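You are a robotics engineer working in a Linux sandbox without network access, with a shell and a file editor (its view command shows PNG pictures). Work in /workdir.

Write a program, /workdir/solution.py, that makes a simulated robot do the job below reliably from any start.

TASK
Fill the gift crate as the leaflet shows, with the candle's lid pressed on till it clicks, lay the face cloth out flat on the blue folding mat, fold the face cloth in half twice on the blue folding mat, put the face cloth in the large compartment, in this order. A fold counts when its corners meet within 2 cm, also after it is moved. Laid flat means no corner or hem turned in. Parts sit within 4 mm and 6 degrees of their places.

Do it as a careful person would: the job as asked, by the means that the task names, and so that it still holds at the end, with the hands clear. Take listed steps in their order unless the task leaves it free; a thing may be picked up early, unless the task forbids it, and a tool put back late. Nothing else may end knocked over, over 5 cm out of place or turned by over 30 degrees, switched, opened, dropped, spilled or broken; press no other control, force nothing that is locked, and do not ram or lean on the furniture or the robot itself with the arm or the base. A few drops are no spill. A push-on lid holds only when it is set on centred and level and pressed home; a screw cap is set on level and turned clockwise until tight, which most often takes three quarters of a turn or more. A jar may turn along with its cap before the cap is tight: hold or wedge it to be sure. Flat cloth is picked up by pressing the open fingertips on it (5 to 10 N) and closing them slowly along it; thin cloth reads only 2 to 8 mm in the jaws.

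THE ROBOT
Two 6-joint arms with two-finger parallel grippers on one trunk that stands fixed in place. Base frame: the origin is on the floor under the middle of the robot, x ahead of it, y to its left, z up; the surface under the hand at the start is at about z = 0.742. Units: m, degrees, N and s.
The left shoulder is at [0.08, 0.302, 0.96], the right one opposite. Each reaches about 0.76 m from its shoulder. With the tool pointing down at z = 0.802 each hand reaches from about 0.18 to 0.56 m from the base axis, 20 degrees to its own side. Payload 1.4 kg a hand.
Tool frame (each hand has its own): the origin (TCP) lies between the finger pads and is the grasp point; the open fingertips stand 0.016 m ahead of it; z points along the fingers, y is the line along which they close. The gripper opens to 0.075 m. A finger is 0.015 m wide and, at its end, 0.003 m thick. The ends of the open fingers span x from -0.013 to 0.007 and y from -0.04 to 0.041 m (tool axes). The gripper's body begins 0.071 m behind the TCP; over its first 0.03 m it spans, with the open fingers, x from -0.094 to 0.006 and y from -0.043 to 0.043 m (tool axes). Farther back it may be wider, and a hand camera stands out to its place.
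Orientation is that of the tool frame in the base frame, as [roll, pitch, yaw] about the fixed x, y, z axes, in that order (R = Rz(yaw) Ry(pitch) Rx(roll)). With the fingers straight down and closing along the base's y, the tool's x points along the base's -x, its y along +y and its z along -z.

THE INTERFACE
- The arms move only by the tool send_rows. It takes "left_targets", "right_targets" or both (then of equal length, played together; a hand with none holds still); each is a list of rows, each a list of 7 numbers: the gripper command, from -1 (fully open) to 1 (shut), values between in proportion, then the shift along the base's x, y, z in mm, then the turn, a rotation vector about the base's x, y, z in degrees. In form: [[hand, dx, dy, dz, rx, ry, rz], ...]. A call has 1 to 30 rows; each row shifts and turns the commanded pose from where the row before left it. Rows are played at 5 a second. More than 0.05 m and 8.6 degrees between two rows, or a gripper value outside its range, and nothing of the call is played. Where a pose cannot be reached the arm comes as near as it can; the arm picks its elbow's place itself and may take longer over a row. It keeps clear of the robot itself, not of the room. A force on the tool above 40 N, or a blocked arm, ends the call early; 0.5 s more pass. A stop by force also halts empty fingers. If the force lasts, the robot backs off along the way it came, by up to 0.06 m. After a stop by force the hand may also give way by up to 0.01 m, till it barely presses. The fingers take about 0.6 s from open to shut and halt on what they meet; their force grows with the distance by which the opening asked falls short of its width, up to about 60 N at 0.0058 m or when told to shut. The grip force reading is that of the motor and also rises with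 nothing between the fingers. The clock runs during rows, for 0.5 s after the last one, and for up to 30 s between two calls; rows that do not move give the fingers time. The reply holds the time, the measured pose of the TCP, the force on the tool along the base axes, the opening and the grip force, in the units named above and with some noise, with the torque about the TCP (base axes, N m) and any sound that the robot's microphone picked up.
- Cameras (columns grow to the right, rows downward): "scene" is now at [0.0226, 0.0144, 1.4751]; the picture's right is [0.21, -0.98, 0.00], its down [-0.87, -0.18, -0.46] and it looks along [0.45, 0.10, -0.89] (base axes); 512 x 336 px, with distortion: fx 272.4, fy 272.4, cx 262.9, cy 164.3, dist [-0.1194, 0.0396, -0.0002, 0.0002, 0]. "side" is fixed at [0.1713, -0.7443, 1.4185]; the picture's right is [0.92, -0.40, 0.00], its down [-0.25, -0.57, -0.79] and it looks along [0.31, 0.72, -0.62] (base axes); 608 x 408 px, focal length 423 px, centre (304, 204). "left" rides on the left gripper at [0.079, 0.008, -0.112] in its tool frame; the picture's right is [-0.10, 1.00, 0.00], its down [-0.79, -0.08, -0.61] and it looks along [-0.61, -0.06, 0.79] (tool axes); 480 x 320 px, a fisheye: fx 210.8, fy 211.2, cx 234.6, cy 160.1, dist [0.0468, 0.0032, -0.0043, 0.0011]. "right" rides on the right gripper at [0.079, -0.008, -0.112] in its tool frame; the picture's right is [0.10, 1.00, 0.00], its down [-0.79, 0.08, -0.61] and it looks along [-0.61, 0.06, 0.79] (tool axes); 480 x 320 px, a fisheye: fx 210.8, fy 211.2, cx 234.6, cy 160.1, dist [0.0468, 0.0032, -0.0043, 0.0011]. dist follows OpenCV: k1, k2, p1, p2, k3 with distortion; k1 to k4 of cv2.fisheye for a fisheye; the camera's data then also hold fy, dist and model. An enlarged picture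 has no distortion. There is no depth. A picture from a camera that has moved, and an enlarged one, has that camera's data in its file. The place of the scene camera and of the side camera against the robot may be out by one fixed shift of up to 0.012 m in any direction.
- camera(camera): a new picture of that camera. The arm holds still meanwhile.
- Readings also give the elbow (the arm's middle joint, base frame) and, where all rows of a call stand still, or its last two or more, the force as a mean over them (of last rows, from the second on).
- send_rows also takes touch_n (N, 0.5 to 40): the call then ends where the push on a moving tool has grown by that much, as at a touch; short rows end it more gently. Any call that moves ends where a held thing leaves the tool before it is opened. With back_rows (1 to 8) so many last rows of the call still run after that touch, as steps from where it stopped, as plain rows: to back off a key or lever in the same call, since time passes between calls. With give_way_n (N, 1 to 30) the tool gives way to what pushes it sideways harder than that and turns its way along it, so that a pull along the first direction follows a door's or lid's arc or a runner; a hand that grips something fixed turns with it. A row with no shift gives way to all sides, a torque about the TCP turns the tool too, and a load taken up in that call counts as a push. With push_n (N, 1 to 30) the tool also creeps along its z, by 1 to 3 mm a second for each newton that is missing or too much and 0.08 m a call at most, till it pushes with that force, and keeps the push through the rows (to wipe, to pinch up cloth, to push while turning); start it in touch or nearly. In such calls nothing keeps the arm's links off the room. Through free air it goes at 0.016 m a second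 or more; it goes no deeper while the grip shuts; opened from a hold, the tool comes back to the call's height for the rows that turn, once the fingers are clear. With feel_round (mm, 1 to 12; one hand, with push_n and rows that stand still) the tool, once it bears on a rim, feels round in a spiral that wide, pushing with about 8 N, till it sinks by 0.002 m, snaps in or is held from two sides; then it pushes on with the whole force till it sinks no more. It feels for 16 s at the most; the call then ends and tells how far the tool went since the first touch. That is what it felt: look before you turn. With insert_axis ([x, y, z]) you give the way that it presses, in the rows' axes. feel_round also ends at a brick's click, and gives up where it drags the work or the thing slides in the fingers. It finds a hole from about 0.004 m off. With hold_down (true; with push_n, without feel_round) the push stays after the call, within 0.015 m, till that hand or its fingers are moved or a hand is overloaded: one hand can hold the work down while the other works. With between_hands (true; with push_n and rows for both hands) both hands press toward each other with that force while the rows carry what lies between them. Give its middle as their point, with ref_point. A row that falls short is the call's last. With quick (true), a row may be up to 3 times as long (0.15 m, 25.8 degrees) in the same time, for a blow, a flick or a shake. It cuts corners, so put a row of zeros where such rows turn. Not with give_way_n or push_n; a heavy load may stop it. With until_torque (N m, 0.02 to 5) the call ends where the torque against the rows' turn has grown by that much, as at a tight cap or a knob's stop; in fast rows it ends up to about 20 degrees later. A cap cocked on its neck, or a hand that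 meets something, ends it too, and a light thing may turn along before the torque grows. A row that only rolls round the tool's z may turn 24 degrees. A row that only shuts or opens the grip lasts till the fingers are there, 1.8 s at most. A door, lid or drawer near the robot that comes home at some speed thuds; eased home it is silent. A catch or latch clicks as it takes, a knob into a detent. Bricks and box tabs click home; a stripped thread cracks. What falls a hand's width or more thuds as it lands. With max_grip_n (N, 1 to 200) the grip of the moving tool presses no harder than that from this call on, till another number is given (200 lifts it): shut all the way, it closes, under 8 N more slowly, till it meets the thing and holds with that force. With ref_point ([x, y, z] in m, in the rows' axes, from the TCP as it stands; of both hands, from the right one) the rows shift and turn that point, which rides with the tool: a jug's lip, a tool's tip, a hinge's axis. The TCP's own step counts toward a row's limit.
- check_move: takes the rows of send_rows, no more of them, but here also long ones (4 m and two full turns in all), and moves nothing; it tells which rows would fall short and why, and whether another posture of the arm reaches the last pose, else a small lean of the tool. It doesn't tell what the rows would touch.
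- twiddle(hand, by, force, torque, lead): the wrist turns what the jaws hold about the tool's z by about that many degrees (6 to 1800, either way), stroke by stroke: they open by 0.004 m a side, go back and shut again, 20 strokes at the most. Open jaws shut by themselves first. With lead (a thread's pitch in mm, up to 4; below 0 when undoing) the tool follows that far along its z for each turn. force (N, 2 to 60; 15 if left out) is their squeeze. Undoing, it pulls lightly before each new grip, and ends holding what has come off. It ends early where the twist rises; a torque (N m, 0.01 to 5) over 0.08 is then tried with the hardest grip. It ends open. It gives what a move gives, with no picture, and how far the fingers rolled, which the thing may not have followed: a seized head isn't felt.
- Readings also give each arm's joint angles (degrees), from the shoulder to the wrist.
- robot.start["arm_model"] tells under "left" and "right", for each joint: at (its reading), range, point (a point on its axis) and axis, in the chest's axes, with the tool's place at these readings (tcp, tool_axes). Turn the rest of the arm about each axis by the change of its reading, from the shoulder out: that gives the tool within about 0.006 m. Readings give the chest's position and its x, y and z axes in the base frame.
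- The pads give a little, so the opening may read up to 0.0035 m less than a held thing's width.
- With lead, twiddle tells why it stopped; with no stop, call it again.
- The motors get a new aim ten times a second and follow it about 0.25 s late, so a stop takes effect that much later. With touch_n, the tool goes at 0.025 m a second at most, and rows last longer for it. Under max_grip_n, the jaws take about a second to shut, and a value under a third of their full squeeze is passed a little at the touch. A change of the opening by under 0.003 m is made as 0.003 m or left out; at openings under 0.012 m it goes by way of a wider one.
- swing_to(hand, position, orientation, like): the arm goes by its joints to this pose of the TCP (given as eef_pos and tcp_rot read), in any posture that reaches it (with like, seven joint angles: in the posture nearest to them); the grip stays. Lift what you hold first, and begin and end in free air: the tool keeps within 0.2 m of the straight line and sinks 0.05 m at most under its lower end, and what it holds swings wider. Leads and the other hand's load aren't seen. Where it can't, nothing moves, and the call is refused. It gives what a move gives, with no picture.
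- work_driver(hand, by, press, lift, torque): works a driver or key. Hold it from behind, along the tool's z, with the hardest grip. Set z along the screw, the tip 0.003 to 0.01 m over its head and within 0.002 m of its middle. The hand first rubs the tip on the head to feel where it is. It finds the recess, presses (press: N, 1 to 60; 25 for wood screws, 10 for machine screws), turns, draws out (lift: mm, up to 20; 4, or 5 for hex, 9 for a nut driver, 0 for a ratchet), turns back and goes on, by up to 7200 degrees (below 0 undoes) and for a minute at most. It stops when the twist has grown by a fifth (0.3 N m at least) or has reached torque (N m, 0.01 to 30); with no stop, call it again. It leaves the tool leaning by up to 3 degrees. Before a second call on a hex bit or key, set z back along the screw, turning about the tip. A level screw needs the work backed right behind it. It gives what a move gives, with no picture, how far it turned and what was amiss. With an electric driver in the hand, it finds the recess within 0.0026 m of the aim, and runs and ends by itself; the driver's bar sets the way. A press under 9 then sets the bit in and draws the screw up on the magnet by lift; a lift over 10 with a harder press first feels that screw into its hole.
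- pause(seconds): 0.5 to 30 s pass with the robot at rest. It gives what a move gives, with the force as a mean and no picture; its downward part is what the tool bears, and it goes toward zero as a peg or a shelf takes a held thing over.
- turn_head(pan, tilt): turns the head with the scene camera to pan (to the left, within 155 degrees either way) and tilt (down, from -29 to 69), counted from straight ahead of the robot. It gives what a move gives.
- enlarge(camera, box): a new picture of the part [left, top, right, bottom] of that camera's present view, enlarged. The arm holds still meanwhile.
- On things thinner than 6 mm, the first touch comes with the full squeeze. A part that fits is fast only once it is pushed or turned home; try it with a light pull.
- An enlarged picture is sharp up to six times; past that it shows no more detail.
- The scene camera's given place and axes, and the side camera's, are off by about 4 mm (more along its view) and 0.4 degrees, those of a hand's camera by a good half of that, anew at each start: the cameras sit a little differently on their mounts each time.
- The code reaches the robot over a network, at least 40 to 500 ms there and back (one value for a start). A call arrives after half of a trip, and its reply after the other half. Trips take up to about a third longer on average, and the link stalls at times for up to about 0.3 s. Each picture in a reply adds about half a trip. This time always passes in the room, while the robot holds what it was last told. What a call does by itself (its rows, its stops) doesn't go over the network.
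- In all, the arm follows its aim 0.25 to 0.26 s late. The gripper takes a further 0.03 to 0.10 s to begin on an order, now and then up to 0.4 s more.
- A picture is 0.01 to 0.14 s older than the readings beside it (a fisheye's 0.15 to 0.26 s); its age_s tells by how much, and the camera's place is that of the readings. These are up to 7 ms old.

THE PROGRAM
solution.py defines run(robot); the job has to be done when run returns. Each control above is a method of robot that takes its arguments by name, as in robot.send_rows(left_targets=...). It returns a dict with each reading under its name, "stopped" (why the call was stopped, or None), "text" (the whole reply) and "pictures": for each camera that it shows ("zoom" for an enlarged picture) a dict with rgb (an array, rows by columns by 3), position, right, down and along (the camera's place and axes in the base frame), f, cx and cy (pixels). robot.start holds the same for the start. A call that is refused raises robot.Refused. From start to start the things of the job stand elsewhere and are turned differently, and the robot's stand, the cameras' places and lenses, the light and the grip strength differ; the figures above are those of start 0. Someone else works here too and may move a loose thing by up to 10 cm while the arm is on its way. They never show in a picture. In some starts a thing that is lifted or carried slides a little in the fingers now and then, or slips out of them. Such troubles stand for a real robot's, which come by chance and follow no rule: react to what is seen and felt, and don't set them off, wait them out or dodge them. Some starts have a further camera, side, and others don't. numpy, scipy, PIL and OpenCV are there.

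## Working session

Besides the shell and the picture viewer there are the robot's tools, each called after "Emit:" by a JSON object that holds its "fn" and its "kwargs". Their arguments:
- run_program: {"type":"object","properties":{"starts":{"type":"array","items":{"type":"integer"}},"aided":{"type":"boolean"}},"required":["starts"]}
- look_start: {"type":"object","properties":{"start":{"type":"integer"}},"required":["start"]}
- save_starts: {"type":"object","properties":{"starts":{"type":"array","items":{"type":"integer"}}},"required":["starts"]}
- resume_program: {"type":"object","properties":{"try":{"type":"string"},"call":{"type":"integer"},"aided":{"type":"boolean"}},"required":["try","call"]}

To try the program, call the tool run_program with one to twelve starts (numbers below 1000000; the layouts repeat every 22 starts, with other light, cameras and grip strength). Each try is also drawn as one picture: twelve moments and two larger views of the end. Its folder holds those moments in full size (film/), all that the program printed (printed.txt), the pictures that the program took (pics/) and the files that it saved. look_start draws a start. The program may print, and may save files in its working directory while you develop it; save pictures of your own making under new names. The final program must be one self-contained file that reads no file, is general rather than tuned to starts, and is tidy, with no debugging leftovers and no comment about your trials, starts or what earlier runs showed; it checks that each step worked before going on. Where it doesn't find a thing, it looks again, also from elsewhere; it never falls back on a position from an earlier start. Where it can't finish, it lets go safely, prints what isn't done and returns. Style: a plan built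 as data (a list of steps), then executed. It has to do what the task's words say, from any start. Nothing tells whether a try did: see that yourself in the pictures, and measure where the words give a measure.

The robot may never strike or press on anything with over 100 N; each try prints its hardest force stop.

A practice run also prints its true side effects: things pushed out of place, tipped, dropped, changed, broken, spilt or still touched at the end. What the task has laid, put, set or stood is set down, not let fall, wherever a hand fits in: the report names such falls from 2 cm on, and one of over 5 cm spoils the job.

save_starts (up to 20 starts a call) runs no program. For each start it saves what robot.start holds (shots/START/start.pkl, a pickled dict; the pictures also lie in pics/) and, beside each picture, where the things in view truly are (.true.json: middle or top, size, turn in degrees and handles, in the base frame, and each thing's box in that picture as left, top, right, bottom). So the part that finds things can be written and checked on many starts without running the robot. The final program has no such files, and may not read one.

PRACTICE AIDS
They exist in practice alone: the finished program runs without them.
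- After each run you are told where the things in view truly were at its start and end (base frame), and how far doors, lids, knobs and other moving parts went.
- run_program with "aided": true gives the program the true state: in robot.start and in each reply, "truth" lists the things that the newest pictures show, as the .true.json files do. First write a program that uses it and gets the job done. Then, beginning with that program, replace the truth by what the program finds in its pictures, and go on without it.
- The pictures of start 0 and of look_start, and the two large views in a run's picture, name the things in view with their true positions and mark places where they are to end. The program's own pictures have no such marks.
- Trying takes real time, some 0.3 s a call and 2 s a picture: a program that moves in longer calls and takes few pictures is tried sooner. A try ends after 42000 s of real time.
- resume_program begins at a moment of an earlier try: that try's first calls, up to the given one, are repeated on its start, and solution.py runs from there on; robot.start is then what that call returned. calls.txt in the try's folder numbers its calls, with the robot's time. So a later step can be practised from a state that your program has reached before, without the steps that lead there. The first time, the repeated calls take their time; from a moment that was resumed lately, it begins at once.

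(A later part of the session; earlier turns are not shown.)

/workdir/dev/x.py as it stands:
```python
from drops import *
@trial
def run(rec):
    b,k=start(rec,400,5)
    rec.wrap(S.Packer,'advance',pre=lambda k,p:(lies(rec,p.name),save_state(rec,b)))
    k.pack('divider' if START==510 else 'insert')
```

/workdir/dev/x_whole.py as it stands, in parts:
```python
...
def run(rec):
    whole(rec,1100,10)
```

```bash
cd /workdir && sed -i 's/whole(rec,1100,10)/whole(rec,1500,12)/' dev/x_whole.py && cp dev/x_whole.py dev/x.py && cat src/h_outline.py src/i_cloth.py | head -700 | cut -c1-200 > /tmp/cl.txt; wc /tmp/cl.txt; cat src/h_outline.py
```

```text
  639  4241 34408 /tmp/cl.txt


# ---------------------------------------------------------------- seeing the cloth

CLOTH_SIDE = 0.276
CLOTH_THICKNESS = 0.004
ENDS = {"far": 1.0, "near": -1.0}


@dataclass
class Corner:
    """A corner of the cloth's outline, the way it points, and its flaw: under 1 where it is sharp and square."""
    point: np.ndarray
    outward: np.ndarray
    flaw: float


class Outline:
    """The outline of the cloth, or of a piece of it, in one picture: a point every millimetre, counter-clockwise from above."""

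    def __init__(self, view, z, piece=None):
        mask = largest_blob(cv2.GaussianBlur(np.float32(view.mask("cloth") if piece is None else piece), (0, 0), 1) > 0.5)
        if mask.sum() < 300:
            raise Failed("the face cloth is not to be seen")
        contour = max(cv2.findContours(np.uint8(mask), cv2.RETR_EXTERNAL, cv2.CHAIN_APPROX_NONE)[0], key=len)[:, 0]
        points = view.on_plane(ndimage.gaussian_filter1d(np.float64(contour), 1, 0, mode="wrap"), z)
        way = np.cumsum(norm(points - np.roll(points, 1, 0)))
        self.points = np.stack([np.interp(np.arange(0, way[-1], 0.001), way, x, period=way[-1]) for x in points.T], 1)
        self.openness = cv2.contourArea(np.float32(self.points[:, :2])) / CLOTH_SIDE ** 2
        self.middle = self.points.mean(0)
        self.normals = np.cross(unit(self.ahead(3) - self.ahead(-3)), UP)
        beside = view.project(self.points + 0.005 * self.normals)
        self.free = view.lookup(~view.fingers, beside)
        self.corners = self.find_corners()
        self.view = view

    def top(self):
        """The outline of the top layer: the largest piece of the cloth that no edge crosses."""
        view = self.view
        cloth, shade = view.mask("cloth"), np.log(view.rgb.mean(2) + 0.01)
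        millimetre = 0.001 * view.focal[0] / norm(self.middle - view.pose.p)
        across, down = (cv2.GaussianBlur(shade, (0, 0), x * millimetre, sigmaY=y * millimetre) for x, y in ((1, 4), (4, 1)))
        slope, size = millimetre * np.hypot(np.gradient(across, axis=1), np.gradient(down, axis=0)), int(5 * millimetre) | 1
        piece = grow(largest_blob(shrink(cloth & (slope < max(0.016, 3 * np.median(slope[cloth]))), size)), 2 * size - 1)
        return Outline(view, MAT_Z + CLOTH_THICKNESS / max(0.25, self.openness), piece)

    def ahead(self, millimetres):
        return np.roll(self.points, -millimetres, 0)

    def turning(self, near, far):
        """The angle by which the outline turns between its stretches so far before and behind each point."""
        before, after = self.ahead(-near) - self.ahead(-far), self.ahead(far) - self.ahead(near)
        return wrap(bearing(after.T) - bearing(before.T))

    def find_corners(self):
        tight, wide = self.turning(0, 6), self.turning(5, 20)
        hidden = ndimage.uniform_filter1d(np.float64(~self.free), 41, mode="wrap")
        flaws = np.maximum(68 - tight, 0) / 15 + ((wide - 88) / 25) ** 2 + ((self.turning(20, 45) - 95) / 65) ** 2 + 5 * hidden
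        outward = unit(unit(self.ahead(-5) - self.ahead(-25)) + unit(self.ahead(5) - self.ahead(25)))
        peaks = (tight == ndimage.maximum_filter1d(tight, 25, mode="wrap")) & (wide > 35)
        return [Corner(self.points[i], outward[i], flaws[i]) for i in np.flatnonzero(peaks)]

    def quad(self):
        """The four outermost corners of a cloth that lies about square to the robot, by end and side."""
        tips = {(end, hand): np.argmax(self.points @ (x, y, 0)) for end, x in ENDS.items() for hand, y in SIDE.items()}
        flaws, quad = np.abs(self.turning(5, 20) - 90) / 10, {}
        for (end, hand), i in tips.items():
            sides = [unit(self.points[i] - self.points[j]) for key, j in tips.items() if (key[0] == end) != (key[1] == hand)]
            quad[end, hand] = Corner(self.points[i], unit(sum(sides)), flaws[i])
        return quad

    def measures(self, depth, width, tolerance):
        """Whether the outline is a rectangle of these shares of the cloth's side."""
        far_left, far_right, near_left, near_right = (corner.point for corner in self.quad().values())
        sides = norm(np.array([far_left - near_left, far_right - near_right, far_left - far_right, near_left - near_right]))
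        return (np.abs(sides - CLOTH_SIDE * np.repeat((depth, width), 2)).max() < tolerance
                and abs(self.openness - depth * width) < 0.06)

    def scatter(self, corner, z):
        """How far apart the top layer's corner, which is that high, and those that stick out from under it are."""
        turning = self.turning(0, 3)
        sharp = (turning == ndimage.maximum_filter1d(turning, 5, mode="wrap")) & (turning > 24 + 600 * norm(self.points - corner.point))
        tips = self.points[sharp & (self.normals @ corner.outward > 0.85)]
        top, *seen = self.view.on_plane(self.view.project(np.r_[[corner.point], tips]), z)
        tips = np.array([top] + [tip for tip, raised in zip(tips, seen) if norm(raised - top) > 0.004])[:, :2]
        return norm(tips[:, None] - tips).max() - 0.002

    def fold_error(self, layers):
        """How far apart the corners of a fold are, by those that show and by how far the top one is from its crease."""
        whole, top, errors = self.quad(), self.top().quad(), []
        hems = [(("near", hand), ("far", hand)) for hand in HANDS] if layers == 2 else [(("near", "left"), ("near", "right"))]
        for free, creased in hems:
            hem = top[free].point - top[creased].point
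            along = 0.8 * (2 * norm(hem) + 0.005 * layers - CLOTH_SIDE)
            across = (top[free].point - whole[free].point) @ np.cross(unit(hem), UP)
            errors += [np.hypot(along, 0.8 * across), self.scatter(top[free], MAT_Z + 0.005 * layers)]
        return max(errors)

    def outermost(self, way):
        """The tip of the outline that lies farthest that way."""
        return Corner(self.points[np.argmax(self.points @ way)], way, 0)

    def longest_way(self):
        """The direction, toward the left, in which the outline is longest, and that length."""
        return max(((way, np.ptp(self.points @ way)) for way in map(direction, range(0, 180, 5))), key=lambda pair: pair[1])

    def triangle(self):
        """The left end, the upper corner at the tip and the right end, if the cloth lies doubled along its diagonal."""
        way, length = self.longest_way()
        left, right = self.outermost(way), self.outermost(-way)
        across = np.cross(unit(left.point - right.point), UP)
        across *= np.sign((self.middle - left.point) @ across)
        heights = (self.points - left.point) @ across
        if length > 1.1 * CLOTH_SIDE and heights.min() > -0.04 and heights.max() > 0.13 and 0.42 < self.openness < 0.64:
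            return left, self.top().outermost(across), right
        return None

    def nearest(self, point):
        return self.points[np.argmin(norm(self.points - point))]

    def stretch(self, point, inward, depth):
        """The numbers of the outline's points round this one that lie no deeper inward than so much."""
        offsets = self.points - self.nearest(point)
        return np.flatnonzero(self.free & (norm(offsets) < 0.075) & (offsets @ inward < depth))[::3]

    def shift_in(self, view, stretch, reach, drag=0.0):
        """How far off a stretch of the outline, dragged so far, shows in another picture; None if it isn't within reach."""
        steps = np.arange(-reach, reach + 1e-6, 0.001)
        shifts = np.array([(x, y, 0) for x in steps for y in steps])
        evidence = (2.0 * view.mask("cloth") - 1) * ~view.fingers
        votes = np.concatenate([np.sign(depth) * view.lookup(evidence, view.project(
            shifts[:, None] + (self.points + drag - depth * self.normals)[stretch])) for depth in (-0.005, -0.0015, 0.0015, 0.005)], 1)
        scores = votes.sum(1) / (np.abs(votes).sum(1) + 0.3 * votes.shape[1]) - 4 * norm(shifts)
        return shifts[scores.argmax()] if scores.max() > 0.3 else None
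```

Emit:
{"fn": "run_program", "kwargs": {"starts": [529,530,531,532,533,534,535,536,537,538,539,540], "aided": true}}

```text
start 529: the program ran to its end; ended at 600 s after 352 calls; force stops 0; side effects: none; picture: runs/043_start529/film.png
truly, at the start (base frame, m): crate divider middle [0.518, -0.563, 0.771], turned -19.0 degrees; cork insert middle [0.735, -0.475, 0.753], turned -21.0 degrees; shower gel bottle middle [0.674, 0.194, 0.781], turned 164.0 degrees; lotion bottle middle [0.609, 0.199, 0.781], turned 159.0 degrees; lip balm stick middle [0.59, 0.278, 0.774], turned 96.0 degrees; bath salts jar middle [0.764, 0.165, 0.771], turned 20.0 degrees; travel candle middle [0.686, -0.052, 0.762], turned -70.0 degrees; candle lid middle [0.553, 0.367, 0.746], turned -74.0 degrees; face cloth middle [0.386, 0.28, 0.762], its own corners [[0.428, 0.344, 0.748], [0.336, 0.302, 0.743], [0.338, 0.146, 0.743], [0.487, 0.314, 0.745]], 33% lying open; blue folding mat top [0.48, -0.085, 0.742], turned -90.0 degrees; large compartment top [0.445, -0.38, 0.745], turned -90.0 degrees; gift crate middle [0.48, -0.38, 0.763], turned -90.0 degrees
truly, at the end (base frame, m): crate divider middle [0.545, -0.379, 0.772], turned -90.0 degrees; cork insert middle [0.585, -0.378, 0.759], turned -90.0 degrees; shower gel bottle middle [0.585, -0.304, 0.799], turned -140.0 degrees; lotion bottle middle [0.585, -0.338, 0.799], turned 88.0 degrees; lip balm stick middle [0.586, -0.37, 0.792], turned 8.0 degrees; bath salts jar middle [0.586, -0.402, 0.789], turned -69.0 degrees; travel candle middle [0.586, -0.447, 0.78], turned -104.0 degrees; candle lid middle [0.586, -0.447, 0.801], turned 150.0 degrees; face cloth middle [0.446, -0.379,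 0.758], its own corners [[0.386, -0.315, 0.749], [0.389, -0.315, 0.771], [0.391, -0.305, 0.76], [0.39, -0.301, 0.749]], 27% lying open; blue folding mat top [0.48, -0.085, 0.742], turned -90.0 degrees; large compartment top [0.445, -0.38, 0.745], turned -90.0 degrees; gift crate middle [0.48, -0.379, 0.763], turned -90.0 degrees; divider holder middle [0.518, -0.563, 0.748], turned -19.0 degrees; purple ribbon spool middle [0.438, 0.845, 0.77], turned -90.0 degrees

start 530: the program ran to its end; ended at 606 s after 372 calls; force stops 0; side effects: none; picture: runs/043_start530/film.png
truly, at the start (base frame, m): crate divider middle [0.449, -0.425, 0.771], turned 16.0 degrees; cork insert middle [0.763, -0.239, 0.753], turned -32.0 degrees; shower gel bottle middle [0.683, 0.18, 0.781], turned -94.0 degrees; lotion bottle middle [0.539, 0.352, 0.781], turned -173.0 degrees; lip balm stick middle [0.556, 0.415, 0.774], turned 67.0 degrees; bath salts jar middle [0.701, 0.359, 0.771], turned -90.0 degrees; travel candle middle [0.635, 0.474, 0.762], turned -21.0 degrees; candle lid middle [0.501, 0.478, 0.746], turned -23.0 degrees; face cloth middle [0.382, 0.375, 0.761], its own corners [[0.411, 0.445, 0.748], [0.327, 0.389, 0.743], [0.354, 0.234, 0.745], [0.475, 0.428, 0.744]], 33% lying open; blue folding mat top [0.48, 0.065, 0.742], turned -90.0 degrees; large compartment top [0.445, -0.23, 0.745], turned -90.0 degrees; gift crate middle [0.48, -0.23, 0.763], turned -90.0 degrees
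truly, at the end (base frame, m): crate divider middle [0.546, -0.231, 0.772], turned 90.0 degrees; cork insert middle [0.586, -0.231, 0.759], turned -90.0 degrees; shower gel bottle middle [0.586, -0.157, 0.799], turned -163.0 degrees; lotion bottle middle [0.586, -0.192, 0.799], turned 96.0 degrees; lip balm stick middle [0.586, -0.224, 0.792], turned -4.0 degrees; bath salts jar middle [0.586, -0.257, 0.789], turned 180.0 degrees; travel candle middle [0.587, -0.299, 0.78], turned -132.0 degrees; candle lid middle [0.587, -0.299, 0.801], turned -83.0 degrees; face cloth middle [0.438, -0.23, 0.758], its own corners [[0.39, -0.155, 0.749], [0.388, -0.159, 0.768], [0.389, -0.152, 0.759], [0.396, -0.15, 0.751]], 26% lying open; blue folding mat top [0.48, 0.065, 0.742], turned -90.0 degrees; large compartment top [0.446, -0.23, 0.745], turned -90.0 degrees; divider holder middle [0.449, -0.425, 0.748], turned 16.0 degrees; gift crate middle [0.481, -0.23, 0.763], turned -90.0 degrees

start 531: the program ran to its end; ended at 733 s after 373 calls; force stops 0; side effects: none; picture: runs/043_start531/film.png
truly, at the start (base frame, m): crate divider middle [0.36, -0.335, 0.771], turned 7.0 degrees; cork insert middle [0.632, -0.236, 0.753], turned -86.0 degrees; shower gel bottle middle [0.53, 0.546, 0.781], turned -115.0 degrees; lotion bottle middle [0.652, 0.186, 0.781], turned -167.0 degrees; lip balm stick middle [0.662, 0.047, 0.774], turned 157.0 degrees; bath salts jar middle [0.465, 0.551, 0.771], turned 179.0 degrees; travel candle middle [0.49, 0.371, 0.762], turned -37.0 degrees; candle lid middle [0.644, 0.48, 0.746], turned -135.0 degrees; face cloth middle [0.331, 0.354, 0.763], its own corners [[0.355, 0.427, 0.743], [0.283, 0.362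, 0.743], [0.308, 0.214, 0.745], [0.428, 0.409, 0.745]], 33% lying open; blue folding mat top [0.43, 0.115, 0.742], turned -90.0 degrees; large compartment top [0.395, -0.18, 0.745], turned -90.0 degrees; gift crate middle [0.43, -0.18, 0.763], turned -90.0 degrees; divider holder middle [0.36, -0.335, 0.748], turned 7.0 degrees
truly, at the end (base frame, m): crate divider middle [0.496, -0.181, 0.772], turned 90.0 degrees; cork insert middle [0.536, -0.18, 0.759], turned -90.0 degrees; shower gel bottle middle [0.536, -0.106, 0.799], turned 164.0 degrees; lotion bottle middle [0.536, -0.142, 0.799], turned 133.0 degrees; lip balm stick middle [0.536, -0.172, 0.792], turned 96.0 degrees; bath salts jar middle [0.536, -0.205, 0.789], turned 123.0 degrees; travel candle middle [0.537, -0.248, 0.78], turned -134.0 degrees; candle lid middle [0.537, -0.248, 0.801], turned 172.0 degrees; face cloth middle [0.39, -0.188, 0.758], its own corners [[0.355, -0.1, 0.753], [0.36, -0.105, 0.749], [0.356, -0.111, 0.768], [0.36, -0.1, 0.759]], 26% lying open; blue folding mat top [0.43, 0.115, 0.742], turned -90.0 degrees; large compartment top [0.396, -0.18, 0.745], turned -90.0 degrees; divider holder middle [0.36, -0.334, 0.748], turned 8.0 degrees; gift crate middle [0.431, -0.18, 0.763], turned -90.0 degrees

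start 532: the program ran to its end; ended at 707 s after 376 calls; force stops 0; side effects: none; picture: runs/043_start532/film.png
truly, at the start (base frame, m): crate divider middle [0.415, -0.34, 0.771], turned 13.0 degrees; cork insert middle [0.642, -0.291, 0.753], turned 92.0 degrees; shower gel bottle middle [0.642, 0.187, 0.781], turned -109.0 degrees; lotion bottle middle [0.687, 0.447, 0.781], turned 56.0 degrees; lip balm stick middle [0.506, 0.582, 0.774], turned 130.0 degrees; bath salts jar middle [0.635, 0.273, 0.771], turned 27.0 degrees; travel candle middle [0.491, 0.372, 0.762], turned 54.0 degrees; candle lid middle [0.652, 0.387, 0.746], turned 9.0 degrees; face cloth middle [0.321, 0.353, 0.763], its own corners [[0.355, 0.423, 0.743], [0.277, 0.366, 0.743], [0.286, 0.217, 0.745], [0.427, 0.383, 0.745]], 32% lying open; blue folding mat top [0.43, 0.115, 0.742], turned -90.0 degrees; large compartment top [0.395, -0.18, 0.745], turned -90.0 degrees; gift crate middle [0.43, -0.18, 0.763], turned -90.0 degrees; divider holder middle [0.415, -0.34, 0.748], turned 13.0 degrees
truly, at the end (base frame, m): crate divider middle [0.496, -0.181, 0.772], turned 90.0 degrees; cork insert middle [0.535, -0.18, 0.759], turned -90.0 degrees; shower gel bottle middle [0.536, -0.105, 0.799], turned -178.0 degrees; lotion bottle middle [0.536, -0.141, 0.799], turned -24.0 degrees; lip balm stick middle [0.536, -0.171, 0.792], turned 19.0 degrees; bath salts jar middle [0.535, -0.204, 0.789], turned -13.0 degrees; travel candle middle [0.536, -0.247, 0.78], turned -45.0 degrees; candle lid middle [0.536, -0.247, 0.801], turned -33.0 degrees; face cloth middle [0.383, -0.188, 0.758], its own corners [[0.333, -0.116, 0.749], [0.329, -0.118, 0.77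], [0.339, -0.107, 0.758], [0.34, -0.11, 0.752]], 26% lying open; blue folding mat top [0.43, 0.115, 0.742], turned -90.0 degrees; large compartment top [0.395, -0.18, 0.745], turned -90.0 degrees; divider holder middle [0.415, -0.341, 0.748], turned 13.0 degrees; gift crate middle [0.43, -0.18, 0.763], turned -90.0 degrees

start 533: the program ran to its end; ended at 512 s after 316 calls; force stops 0; side effects: none; picture: runs/043_start533/film.png
truly, at the start (base frame, m): crate divider middle [0.431, -0.557, 0.771], turned 18.0 degrees; cork insert middle [0.651, -0.485, 0.753], turned 31.0 degrees; shower gel bottle middle [0.52, 0.181, 0.781], turned -59.0 degrees; lotion bottle middle [0.526, 0.246, 0.781], turned 22.0 degrees; lip balm stick middle [0.532, 0.124, 0.774], turned 76.0 degrees; bath salts jar middle [0.586, 0.14, 0.771], turned -144.0 degrees; travel candle middle [0.46, 0.131, 0.762], turned -120.0 degrees; candle lid middle [0.451, 0.233, 0.746], turned -2.0 degrees; face cloth middle [0.263, 0.195, 0.761], its own corners [[0.291, 0.268, 0.747], [0.21, 0.211, 0.743], [0.222, 0.062, 0.745], [0.36, 0.241, 0.745]], 33% lying open; blue folding mat top [0.38, -0.085, 0.742], turned -90.0 degrees; large compartment top [0.345, -0.38, 0.745], turned -90.0 degrees; gift crate middle [0.38, -0.38, 0.763], turned -90.0 degrees; leaflet middle [0.732, -0.106, 0.873], turned -89.0 degrees; divider holder middle [0.431, -0.557, 0.748], turned 18.0 degrees; yellow ribbon spool middle [0.286, 0.845, 0.77], turned -90.0 degrees
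truly, at the end (base frame, m): crate divider middle [0.446, -0.376, 0.772], turned -89.0 degrees; cork insert middle [0.486, -0.376, 0.759], turned -89.0 degrees; shower gel bottle middle [0.486, -0.302, 0.799], turned -137.0 degrees; lotion bottle middle [0.486, -0.337, 0.799], turned -47.0 degrees; lip balm stick middle [0.486, -0.368, 0.792], turned 27.0 degrees; bath salts jar middle [0.487, -0.4, 0.789], turned -163.0 degrees; travel candle middle [0.487, -0.445, 0.78], turned 170.0 degrees; candle lid middle [0.487, -0.445, 0.801], turned -142.0 degrees; face cloth middle [0.348, -0.377, 0.758], its own corners [[0.29, -0.309, 0.749], [0.276, -0.323, 0.762], [0.285, -0.304, 0.757], [0.294, -0.308, 0.755]], 27% lying open; blue folding mat top [0.38, -0.085, 0.742], turned -90.0 degrees; large compartment top [0.346, -0.378, 0.745], turned -89.0 degrees; gift crate middle [0.381, -0.377, 0.763], turned -89.0 degrees; divider holder middle [0.432, -0.557, 0.748], turned 18.0 degrees; purple ribbon spool middle [0.338, 0.845, 0.77], turned -90.0 degrees; red ribbon spool middle [0.39, 0.845, 0.77], turned -90.0 degrees; spool holder middle [0.39, 0.845, 0.747], turned 0.0 degrees

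start 534: the program ran to its end; ended at 1289 s after 627 calls; force stops 0; side effects: none; picture: runs/043_start534/film.png
truly, at the start (base frame, m): crate divider middle [0.491, -0.414, 0.771], turned -17.0 degrees; cork insert middle [0.766, -0.209, 0.753], turned -171.0 degrees; shower gel bottle middle [0.643, 0.303, 0.781], turned -177.0 degrees; lotion bottle middle [0.716, 0.438, 0.781], turned -16.0 degrees; lip balm stick middle [0.533, 0.373, 0.774], turned -174.0 degrees; bath salts jar middle [0.697, 0.184, 0.771], turned -45.0 degrees; travel candle middle [0.556, 0.29, 0.762], turned -104.0 degrees; candle lid middle [0.702, 0.284, 0.746], turned -54.0 degrees; face cloth middle [0.365, 0.35, 0.763], its own corners [[0.411, 0.401, 0.743], [0.32, 0.369, 0.743], [0.309, 0.222, 0.743], [0.469, 0.378, 0.744]], 31% lying open; blue folding mat top [0.48, 0.065, 0.742], turned -90.0 degrees; large compartment top [0.445, -0.23, 0.745], turned -90.0 degrees; gift crate middle [0.48, -0.23, 0.763], turned -90.0 degrees
truly, at the end (base frame, m): crate divider middle [0.548, -0.233, 0.772], turned 89.0 degrees; cork insert middle [0.587, -0.234, 0.759], turned -90.0 degrees; shower gel bottle middle [0.587, -0.159, 0.799], turned 104.0 degrees; lotion bottle middle [0.587, -0.196, 0.799], turned -106.0 degrees; lip balm stick middle [0.588, -0.226, 0.792], turned 97.0 degrees; bath salts jar middle [0.588, -0.259, 0.789], turned -115.0 degrees; travel candle middle [0.588, -0.304, 0.78], turned 169.0 degrees; candle lid middle [0.588, -0.304, 0.801], turned -62.0 degrees; face cloth middle [0.513, 0.067, 0.75], its own corners [[0.581, -0.081, 0.759], [0.492, 0.014, 0.745], [0.375, 0.176, 0.745], [0.486, 0.156, 0.753]], 57% lying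 open; blue folding mat top [0.48, 0.065, 0.742], turned -90.0 degrees; large compartment top [0.448, -0.231, 0.745], turned -91.0 degrees; divider holder middle [0.491, -0.414, 0.748], turned -17.0 degrees; gift crate middle [0.483, -0.232, 0.763], turned -91.0 degrees

start 535: the program ran to its end; ended at 1213 s after 627 calls; force stops 0; side effects: none; picture: runs/043_start535/film.png
truly, at the start (base frame, m): crate divider middle [0.467, -0.516, 0.771], turned 16.0 degrees; cork insert middle [0.721, -0.439, 0.753], turned -53.0 degrees; shower gel bottle middle [0.657, 0.296, 0.781], turned 41.0 degrees; lotion bottle middle [0.585, 0.409, 0.781], turned 53.0 degrees; lip balm stick middle [0.567, 0.256, 0.774], turned -76.0 degrees; bath salts jar middle [0.603, 0.209, 0.771], turned 86.0 degrees; travel candle middle [0.696, 0.026, 0.762], turned -3.0 degrees; candle lid middle [0.526, 0.198, 0.746], turned 0.0 degrees; face cloth middle [0.367, 0.273, 0.762], its own corners [[0.399, 0.346, 0.743], [0.318, 0.29, 0.743], [0.327, 0.138, 0.743], [0.47, 0.311, 0.744]], 33% lying open; blue folding mat top [0.48, -0.035, 0.742], turned -90.0 degrees; large compartment top [0.445, -0.33, 0.745], turned -90.0 degrees; gift crate middle [0.48, -0.33, 0.763], turned -90.0 degrees
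truly, at the end (base frame, m): crate divider middle [0.548, -0.319, 0.772], turned -88.0 degrees; cork insert middle [0.588, -0.316, 0.759], turned -88.0 degrees; shower gel bottle middle [0.586, -0.243, 0.799], turned -36.0 degrees; lotion bottle middle [0.587, -0.277, 0.799], turned -34.0 degrees; lip balm stick middle [0.588, -0.307, 0.792], turned -154.0 degrees; bath salts jar middle [0.589, -0.341, 0.789], turned 19.0 degrees; travel candle middle [0.59, -0.384, 0.78], turned -70.0 degrees; candle lid middle [0.59, -0.384, 0.801], turned -18.0 degrees; face cloth middle [0.445, -0.325, 0.76], its own corners [[0.389, -0.247, 0.764], [0.387, -0.263, 0.773], [0.387, -0.262, 0.75], [0.389, -0.251, 0.757]], 26% lying open; blue folding mat top [0.48, -0.035, 0.742], turned -90.0 degrees; large compartment top [0.448, -0.322, 0.745], turned -88.0 degrees; divider holder middle [0.467, -0.516, 0.748], turned 16.0 degrees; gift crate middle [0.483, -0.321, 0.763], turned -88.0 degrees

start 536: the program ran to its end; ended at 618 s after 348 calls; force stops 0; side effects: none; picture: runs/043_start536/film.png
truly, at the start (base frame, m): crate divider middle [0.357, -0.397, 0.771], turned -17.0 degrees; cork insert middle [0.623, -0.045, 0.754], turned -89.0 degrees; shower gel bottle middle [0.52, 0.392, 0.781], turned -69.0 degrees; lotion bottle middle [0.432, 0.498, 0.781], turned -128.0 degrees; lip balm stick middle [0.631, 0.284, 0.774], turned -153.0 degrees; bath salts jar middle [0.499, 0.302, 0.771], turned 121.0 degrees; travel candle middle [0.334, 0.51, 0.762], turned 164.0 degrees; candle lid middle [0.569, 0.304, 0.746], turned -107.0 degrees; face cloth middle [0.335, 0.345, 0.761], its own corners [[0.353, 0.419, 0.745], [0.28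, 0.351, 0.743], [0.327, 0.204, 0.745], [0.426, 0.41, 0.744]], 34% lying open; blue folding mat top [0.43, 0.065, 0.742], turned -90.0 degrees; large compartment top [0.395, -0.23, 0.745], turned -90.0 degrees; gift crate middle [0.43, -0.23, 0.763], turned -90.0 degrees; divider holder middle [0.357, -0.397, 0.748], turned -17.0 degrees
truly, at the end (base frame, m): crate divider middle [0.495, -0.232, 0.772], turned 90.0 degrees; cork insert middle [0.535, -0.232, 0.759], turned -90.0 degrees; shower gel bottle middle [0.536, -0.158, 0.799], turned -160.0 degrees; lotion bottle middle [0.536, -0.192, 0.799], turned 132.0 degrees; lip balm stick middle [0.536, -0.223, 0.792], turned 136.0 degrees; bath salts jar middle [0.536, -0.257, 0.789], turned 90.0 degrees; travel candle middle [0.536, -0.3, 0.78], turned 42.0 degrees; candle lid middle [0.536, -0.3, 0.801], turned -141.0 degrees; face cloth middle [0.382, -0.235, 0.758], its own corners [[0.32, -0.172, 0.749], [0.328, -0.166, 0.766], [0.329, -0.16, 0.759], [0.329, -0.16, 0.749]], 26% lying open; blue folding mat top [0.43, 0.065, 0.742], turned -90.0 degrees; large compartment top [0.395, -0.231, 0.745], turned -90.0 degrees; divider holder middle [0.357, -0.397, 0.748], turned -17.0 degrees; gift crate middle [0.43, -0.231, 0.763], turned -90.0 degrees

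start 537: the program ran to its end; ended at 720 s after 375 calls; force stops 0; side effects: none; picture: runs/043_start537/film.png
truly, at the start (base frame, m): crate divider middle [0.441, -0.428, 0.771], turned 5.0 degrees; cork insert middle [0.747, -0.381, 0.753], turned -156.0 degrees; shower gel bottle middle [0.566, 0.204, 0.781], turned -168.0 degrees; lotion bottle middle [0.656, 0.24, 0.781], turned 2.0 degrees; lip balm stick middle [0.513, 0.265, 0.774], turned 69.0 degrees; bath salts jar middle [0.589, 0.319, 0.771], turned -40.0 degrees; travel candle middle [0.424, 0.47, 0.762], turned 136.0 degrees; candle lid middle [0.688, 0.123, 0.746], turned -75.0 degrees; face cloth middle [0.386, 0.272, 0.761], its own corners [[0.414, 0.344, 0.748], [0.332, 0.286, 0.743], [0.359, 0.132, 0.745], [0.481, 0.324, 0.745]], 34% lying open; blue folding mat top [0.48, 0.015, 0.742], turned -90.0 degrees; large compartment top [0.445, -0.28, 0.745], turned -90.0 degrees; gift crate middle [0.48, -0.28, 0.763], turned -90.0 degrees; divider holder middle [0.441, -0.428, 0.748], turned 5.0 degrees
truly, at the end (base frame, m): crate divider middle [0.545, -0.281, 0.772], turned 90.0 degrees; cork insert middle [0.585, -0.28, 0.759], turned -90.0 degrees; shower gel bottle middle [0.586, -0.206, 0.799], turned 132.0 degrees; lotion bottle middle [0.586, -0.241, 0.799], turned -67.0 degrees; lip balm stick middle [0.586, -0.272, 0.792], turned -10.0 degrees; bath salts jar middle [0.586, -0.305, 0.789], turned -89.0 degrees; travel candle middle [0.586, -0.348, 0.78], turned 37.0 degrees; candle lid middle [0.586, -0.348, 0.801], turned -85.0 degrees; face cloth middle [0.446, -0.278, 0.758], its own corners [[0.379, -0.221, 0.749], [0.381, -0.215, 0.767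], [0.381, -0.213, 0.759], [0.384, -0.21, 0.751]], 26% lying open; blue folding mat top [0.48, 0.015, 0.742], turned -90.0 degrees; large compartment top [0.445, -0.28, 0.745], turned -90.0 degrees; divider holder middle [0.441, -0.427, 0.748], turned 5.0 degrees; gift crate middle [0.48, -0.28, 0.763], turned -90.0 degrees

start 538: the program ran to its end; ended at 677 s after 359 calls; force stops 0; side effects: none; picture: runs/043_start538/film.png
truly, at the start (base frame, m): crate divider middle [0.47, -0.513, 0.771], turned -11.0 degrees; cork insert middle [0.757, -0.342, 0.753], turned -124.0 degrees; shower gel bottle middle [0.688, 0.084, 0.781], turned -81.0 degrees; lotion bottle middle [0.603, 0.291, 0.781], turned 101.0 degrees; lip balm stick middle [0.694, -0.013, 0.774], turned 128.0 degrees; bath salts jar middle [0.577, 0.389, 0.771], turned 108.0 degrees; travel candle middle [0.544, 0.177, 0.762], turned -53.0 degrees; candle lid middle [0.662, 0.281, 0.746], turned 7.0 degrees; face cloth middle [0.364, 0.276, 0.763], its own corners [[0.399, 0.346, 0.743], [0.321, 0.289, 0.743], [0.329, 0.142, 0.743], [0.469, 0.309, 0.745]], 32% lying open; blue folding mat top [0.48, -0.035, 0.742], turned -90.0 degrees; large compartment top [0.445, -0.33, 0.745], turned -90.0 degrees; gift crate middle [0.48, -0.33, 0.763], turned -90.0 degrees
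truly, at the end (base frame, m): crate divider middle [0.545, -0.329, 0.772], turned -90.0 degrees; cork insert middle [0.585, -0.329, 0.759], turned -90.0 degrees; shower gel bottle middle [0.586, -0.255, 0.799], turned -151.0 degrees; lotion bottle middle [0.586, -0.289, 0.799], turned 21.0 degrees; lip balm stick middle [0.586, -0.32, 0.792], turned 109.0 degrees; bath salts jar middle [0.586, -0.353, 0.789], turned 158.0 degrees; travel candle middle [0.586, -0.397, 0.78], turned -131.0 degrees; candle lid middle [0.586, -0.397, 0.801], turned -22.0 degrees; face cloth middle [0.44, -0.334, 0.76], its own corners [[0.402, -0.264, 0.754], [0.395, -0.267, 0.777], [0.388, -0.254, 0.762], [0.391, -0.255, 0.757]], 27% lying open; blue folding mat top [0.48, -0.035, 0.742], turned -90.0 degrees; large compartment top [0.445, -0.33, 0.745], turned -90.0 degrees; divider holder middle [0.47, -0.514, 0.748], turned -11.0 degrees; gift crate middle [0.48, -0.33, 0.763], turned -90.0 degrees

start 539: the program ran to its end; ended at 604 s after 308 calls; force stops 0; side effects: none; picture: runs/043_start539/film.png
truly, at the start (base frame, m): crate divider middle [0.389, -0.351, 0.771], turned -16.0 degrees; cork insert middle [0.607, -0.3, 0.753], turned -108.0 degrees; shower gel bottle middle [0.416, 0.379, 0.781], turned -177.0 degrees; lotion bottle middle [0.516, 0.439, 0.781], turned -166.0 degrees; lip balm stick middle [0.634, 0.148, 0.774], turned 74.0 degrees; bath salts jar middle [0.549, 0.366, 0.771], turned 94.0 degrees; travel candle middle [0.607, 0.088, 0.762], turned -170.0 degrees; candle lid middle [0.392, 0.579, 0.746], turned -100.0 degrees; face cloth middle [0.287, 0.366, 0.76], its own corners [[0.31, 0.438, 0.744], [0.231,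 0.379, 0.743], [0.264, 0.222, 0.745], [0.383, 0.428, 0.744]], 35% lying open; blue folding mat top [0.38, 0.115, 0.742], turned -90.0 degrees; large compartment top [0.345, -0.18, 0.745], turned -90.0 degrees; gift crate middle [0.38, -0.18, 0.763], turned -90.0 degrees; divider holder middle [0.389, -0.351, 0.748], turned -16.0 degrees
truly, at the end (base frame, m): crate divider middle [0.446, -0.183, 0.772], turned 90.0 degrees; cork insert middle [0.486, -0.181, 0.759], turned -90.0 degrees; shower gel bottle middle [0.486, -0.107, 0.799], turned 93.0 degrees; lotion bottle middle [0.486, -0.142, 0.799], turned 104.0 degrees; lip balm stick middle [0.486, -0.173, 0.792], turned 14.0 degrees; bath salts jar middle [0.486, -0.205, 0.789], turned 43.0 degrees; travel candle middle [0.486, -0.25, 0.78], turned 159.0 degrees; candle lid middle [0.486, -0.25, 0.801], turned -170.0 degrees; face cloth middle [0.336, -0.192, 0.758], its own corners [[0.284, -0.118, 0.749], [0.288, -0.118, 0.768], [0.296, -0.108, 0.757], [0.296, -0.111, 0.752]], 26% lying open; blue folding mat top [0.38, 0.115, 0.742], turned -90.0 degrees; large compartment top [0.346, -0.182, 0.745], turned -90.0 degrees; divider holder middle [0.389, -0.35, 0.748], turned -16.0 degrees; gift crate middle [0.381, -0.182, 0.763], turned -90.0 degrees

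start 540: the program ran to its end; ended at 646 s after 367 calls; force stops 0; side effects: none; picture: runs/043_start540/film.png
truly, at the start (base frame, m): crate divider middle [0.447, -0.521, 0.771], turned -8.0 degrees; cork insert middle [0.686, -0.339, 0.753], turned 105.0 degrees; shower gel bottle middle [0.441, 0.378, 0.781], turned -121.0 degrees; lotion bottle middle [0.64, 0.155, 0.781], turned -164.0 degrees; lip balm stick middle [0.505, 0.224, 0.774], turned 20.0 degrees; bath salts jar middle [0.554, 0.254, 0.771], turned -170.0 degrees; travel candle middle [0.624, 0.378, 0.762], turned -57.0 degrees; candle lid middle [0.585, 0.179, 0.746], turned -90.0 degrees; face cloth middle [0.379, 0.256, 0.761], its own corners [[0.405, 0.329, 0.745], [0.327, 0.268, 0.743], [0.358, 0.115, 0.745], [0.478, 0.307, 0.745]], 33% lying open; blue folding mat top [0.43, -0.035, 0.742], turned -90.0 degrees; large compartment top [0.395, -0.33, 0.745], turned -90.0 degrees; gift crate middle [0.43, -0.33, 0.763], turned -90.0 degrees
truly, at the end (base frame, m): crate divider middle [0.495, -0.33, 0.772], turned -90.0 degrees; cork insert middle [0.535, -0.329, 0.759], turned -90.0 degrees; shower gel bottle middle [0.536, -0.255, 0.799], turned 149.0 degrees; lotion bottle middle [0.536, -0.291, 0.799], turned 126.0 degrees; lip balm stick middle [0.536, -0.32, 0.792], turned -51.0 degrees; bath salts jar middle [0.536, -0.353, 0.789], turned -101.0 degrees; travel candle middle [0.536, -0.397, 0.78], turned -158.0 degrees; candle lid middle [0.536, -0.397, 0.801], turned 109.0 degrees; face cloth middle [0.395, -0.329, 0.758], its own corners [[0.344, -0.255, 0.749], [0.343, -0.264, 0.771], [0.346, -0.25, 0.76], [0.344, -0.25, 0.754]], 27% lying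 open; blue folding mat top [0.43, -0.035, 0.742], turned -90.0 degrees; large compartment top [0.395, -0.33, 0.745], turned -90.0 degrees; divider holder middle [0.447, -0.522, 0.748], turned -7.0 degrees; gift crate middle [0.43, -0.33, 0.763], turned -90.0 degrees; yellow ribbon spool middle [0.336, 0.895, 0.77], turned -90.0 degrees; purple ribbon spool middle [0.388, 0.895, 0.77], turned -90.0 degrees
```

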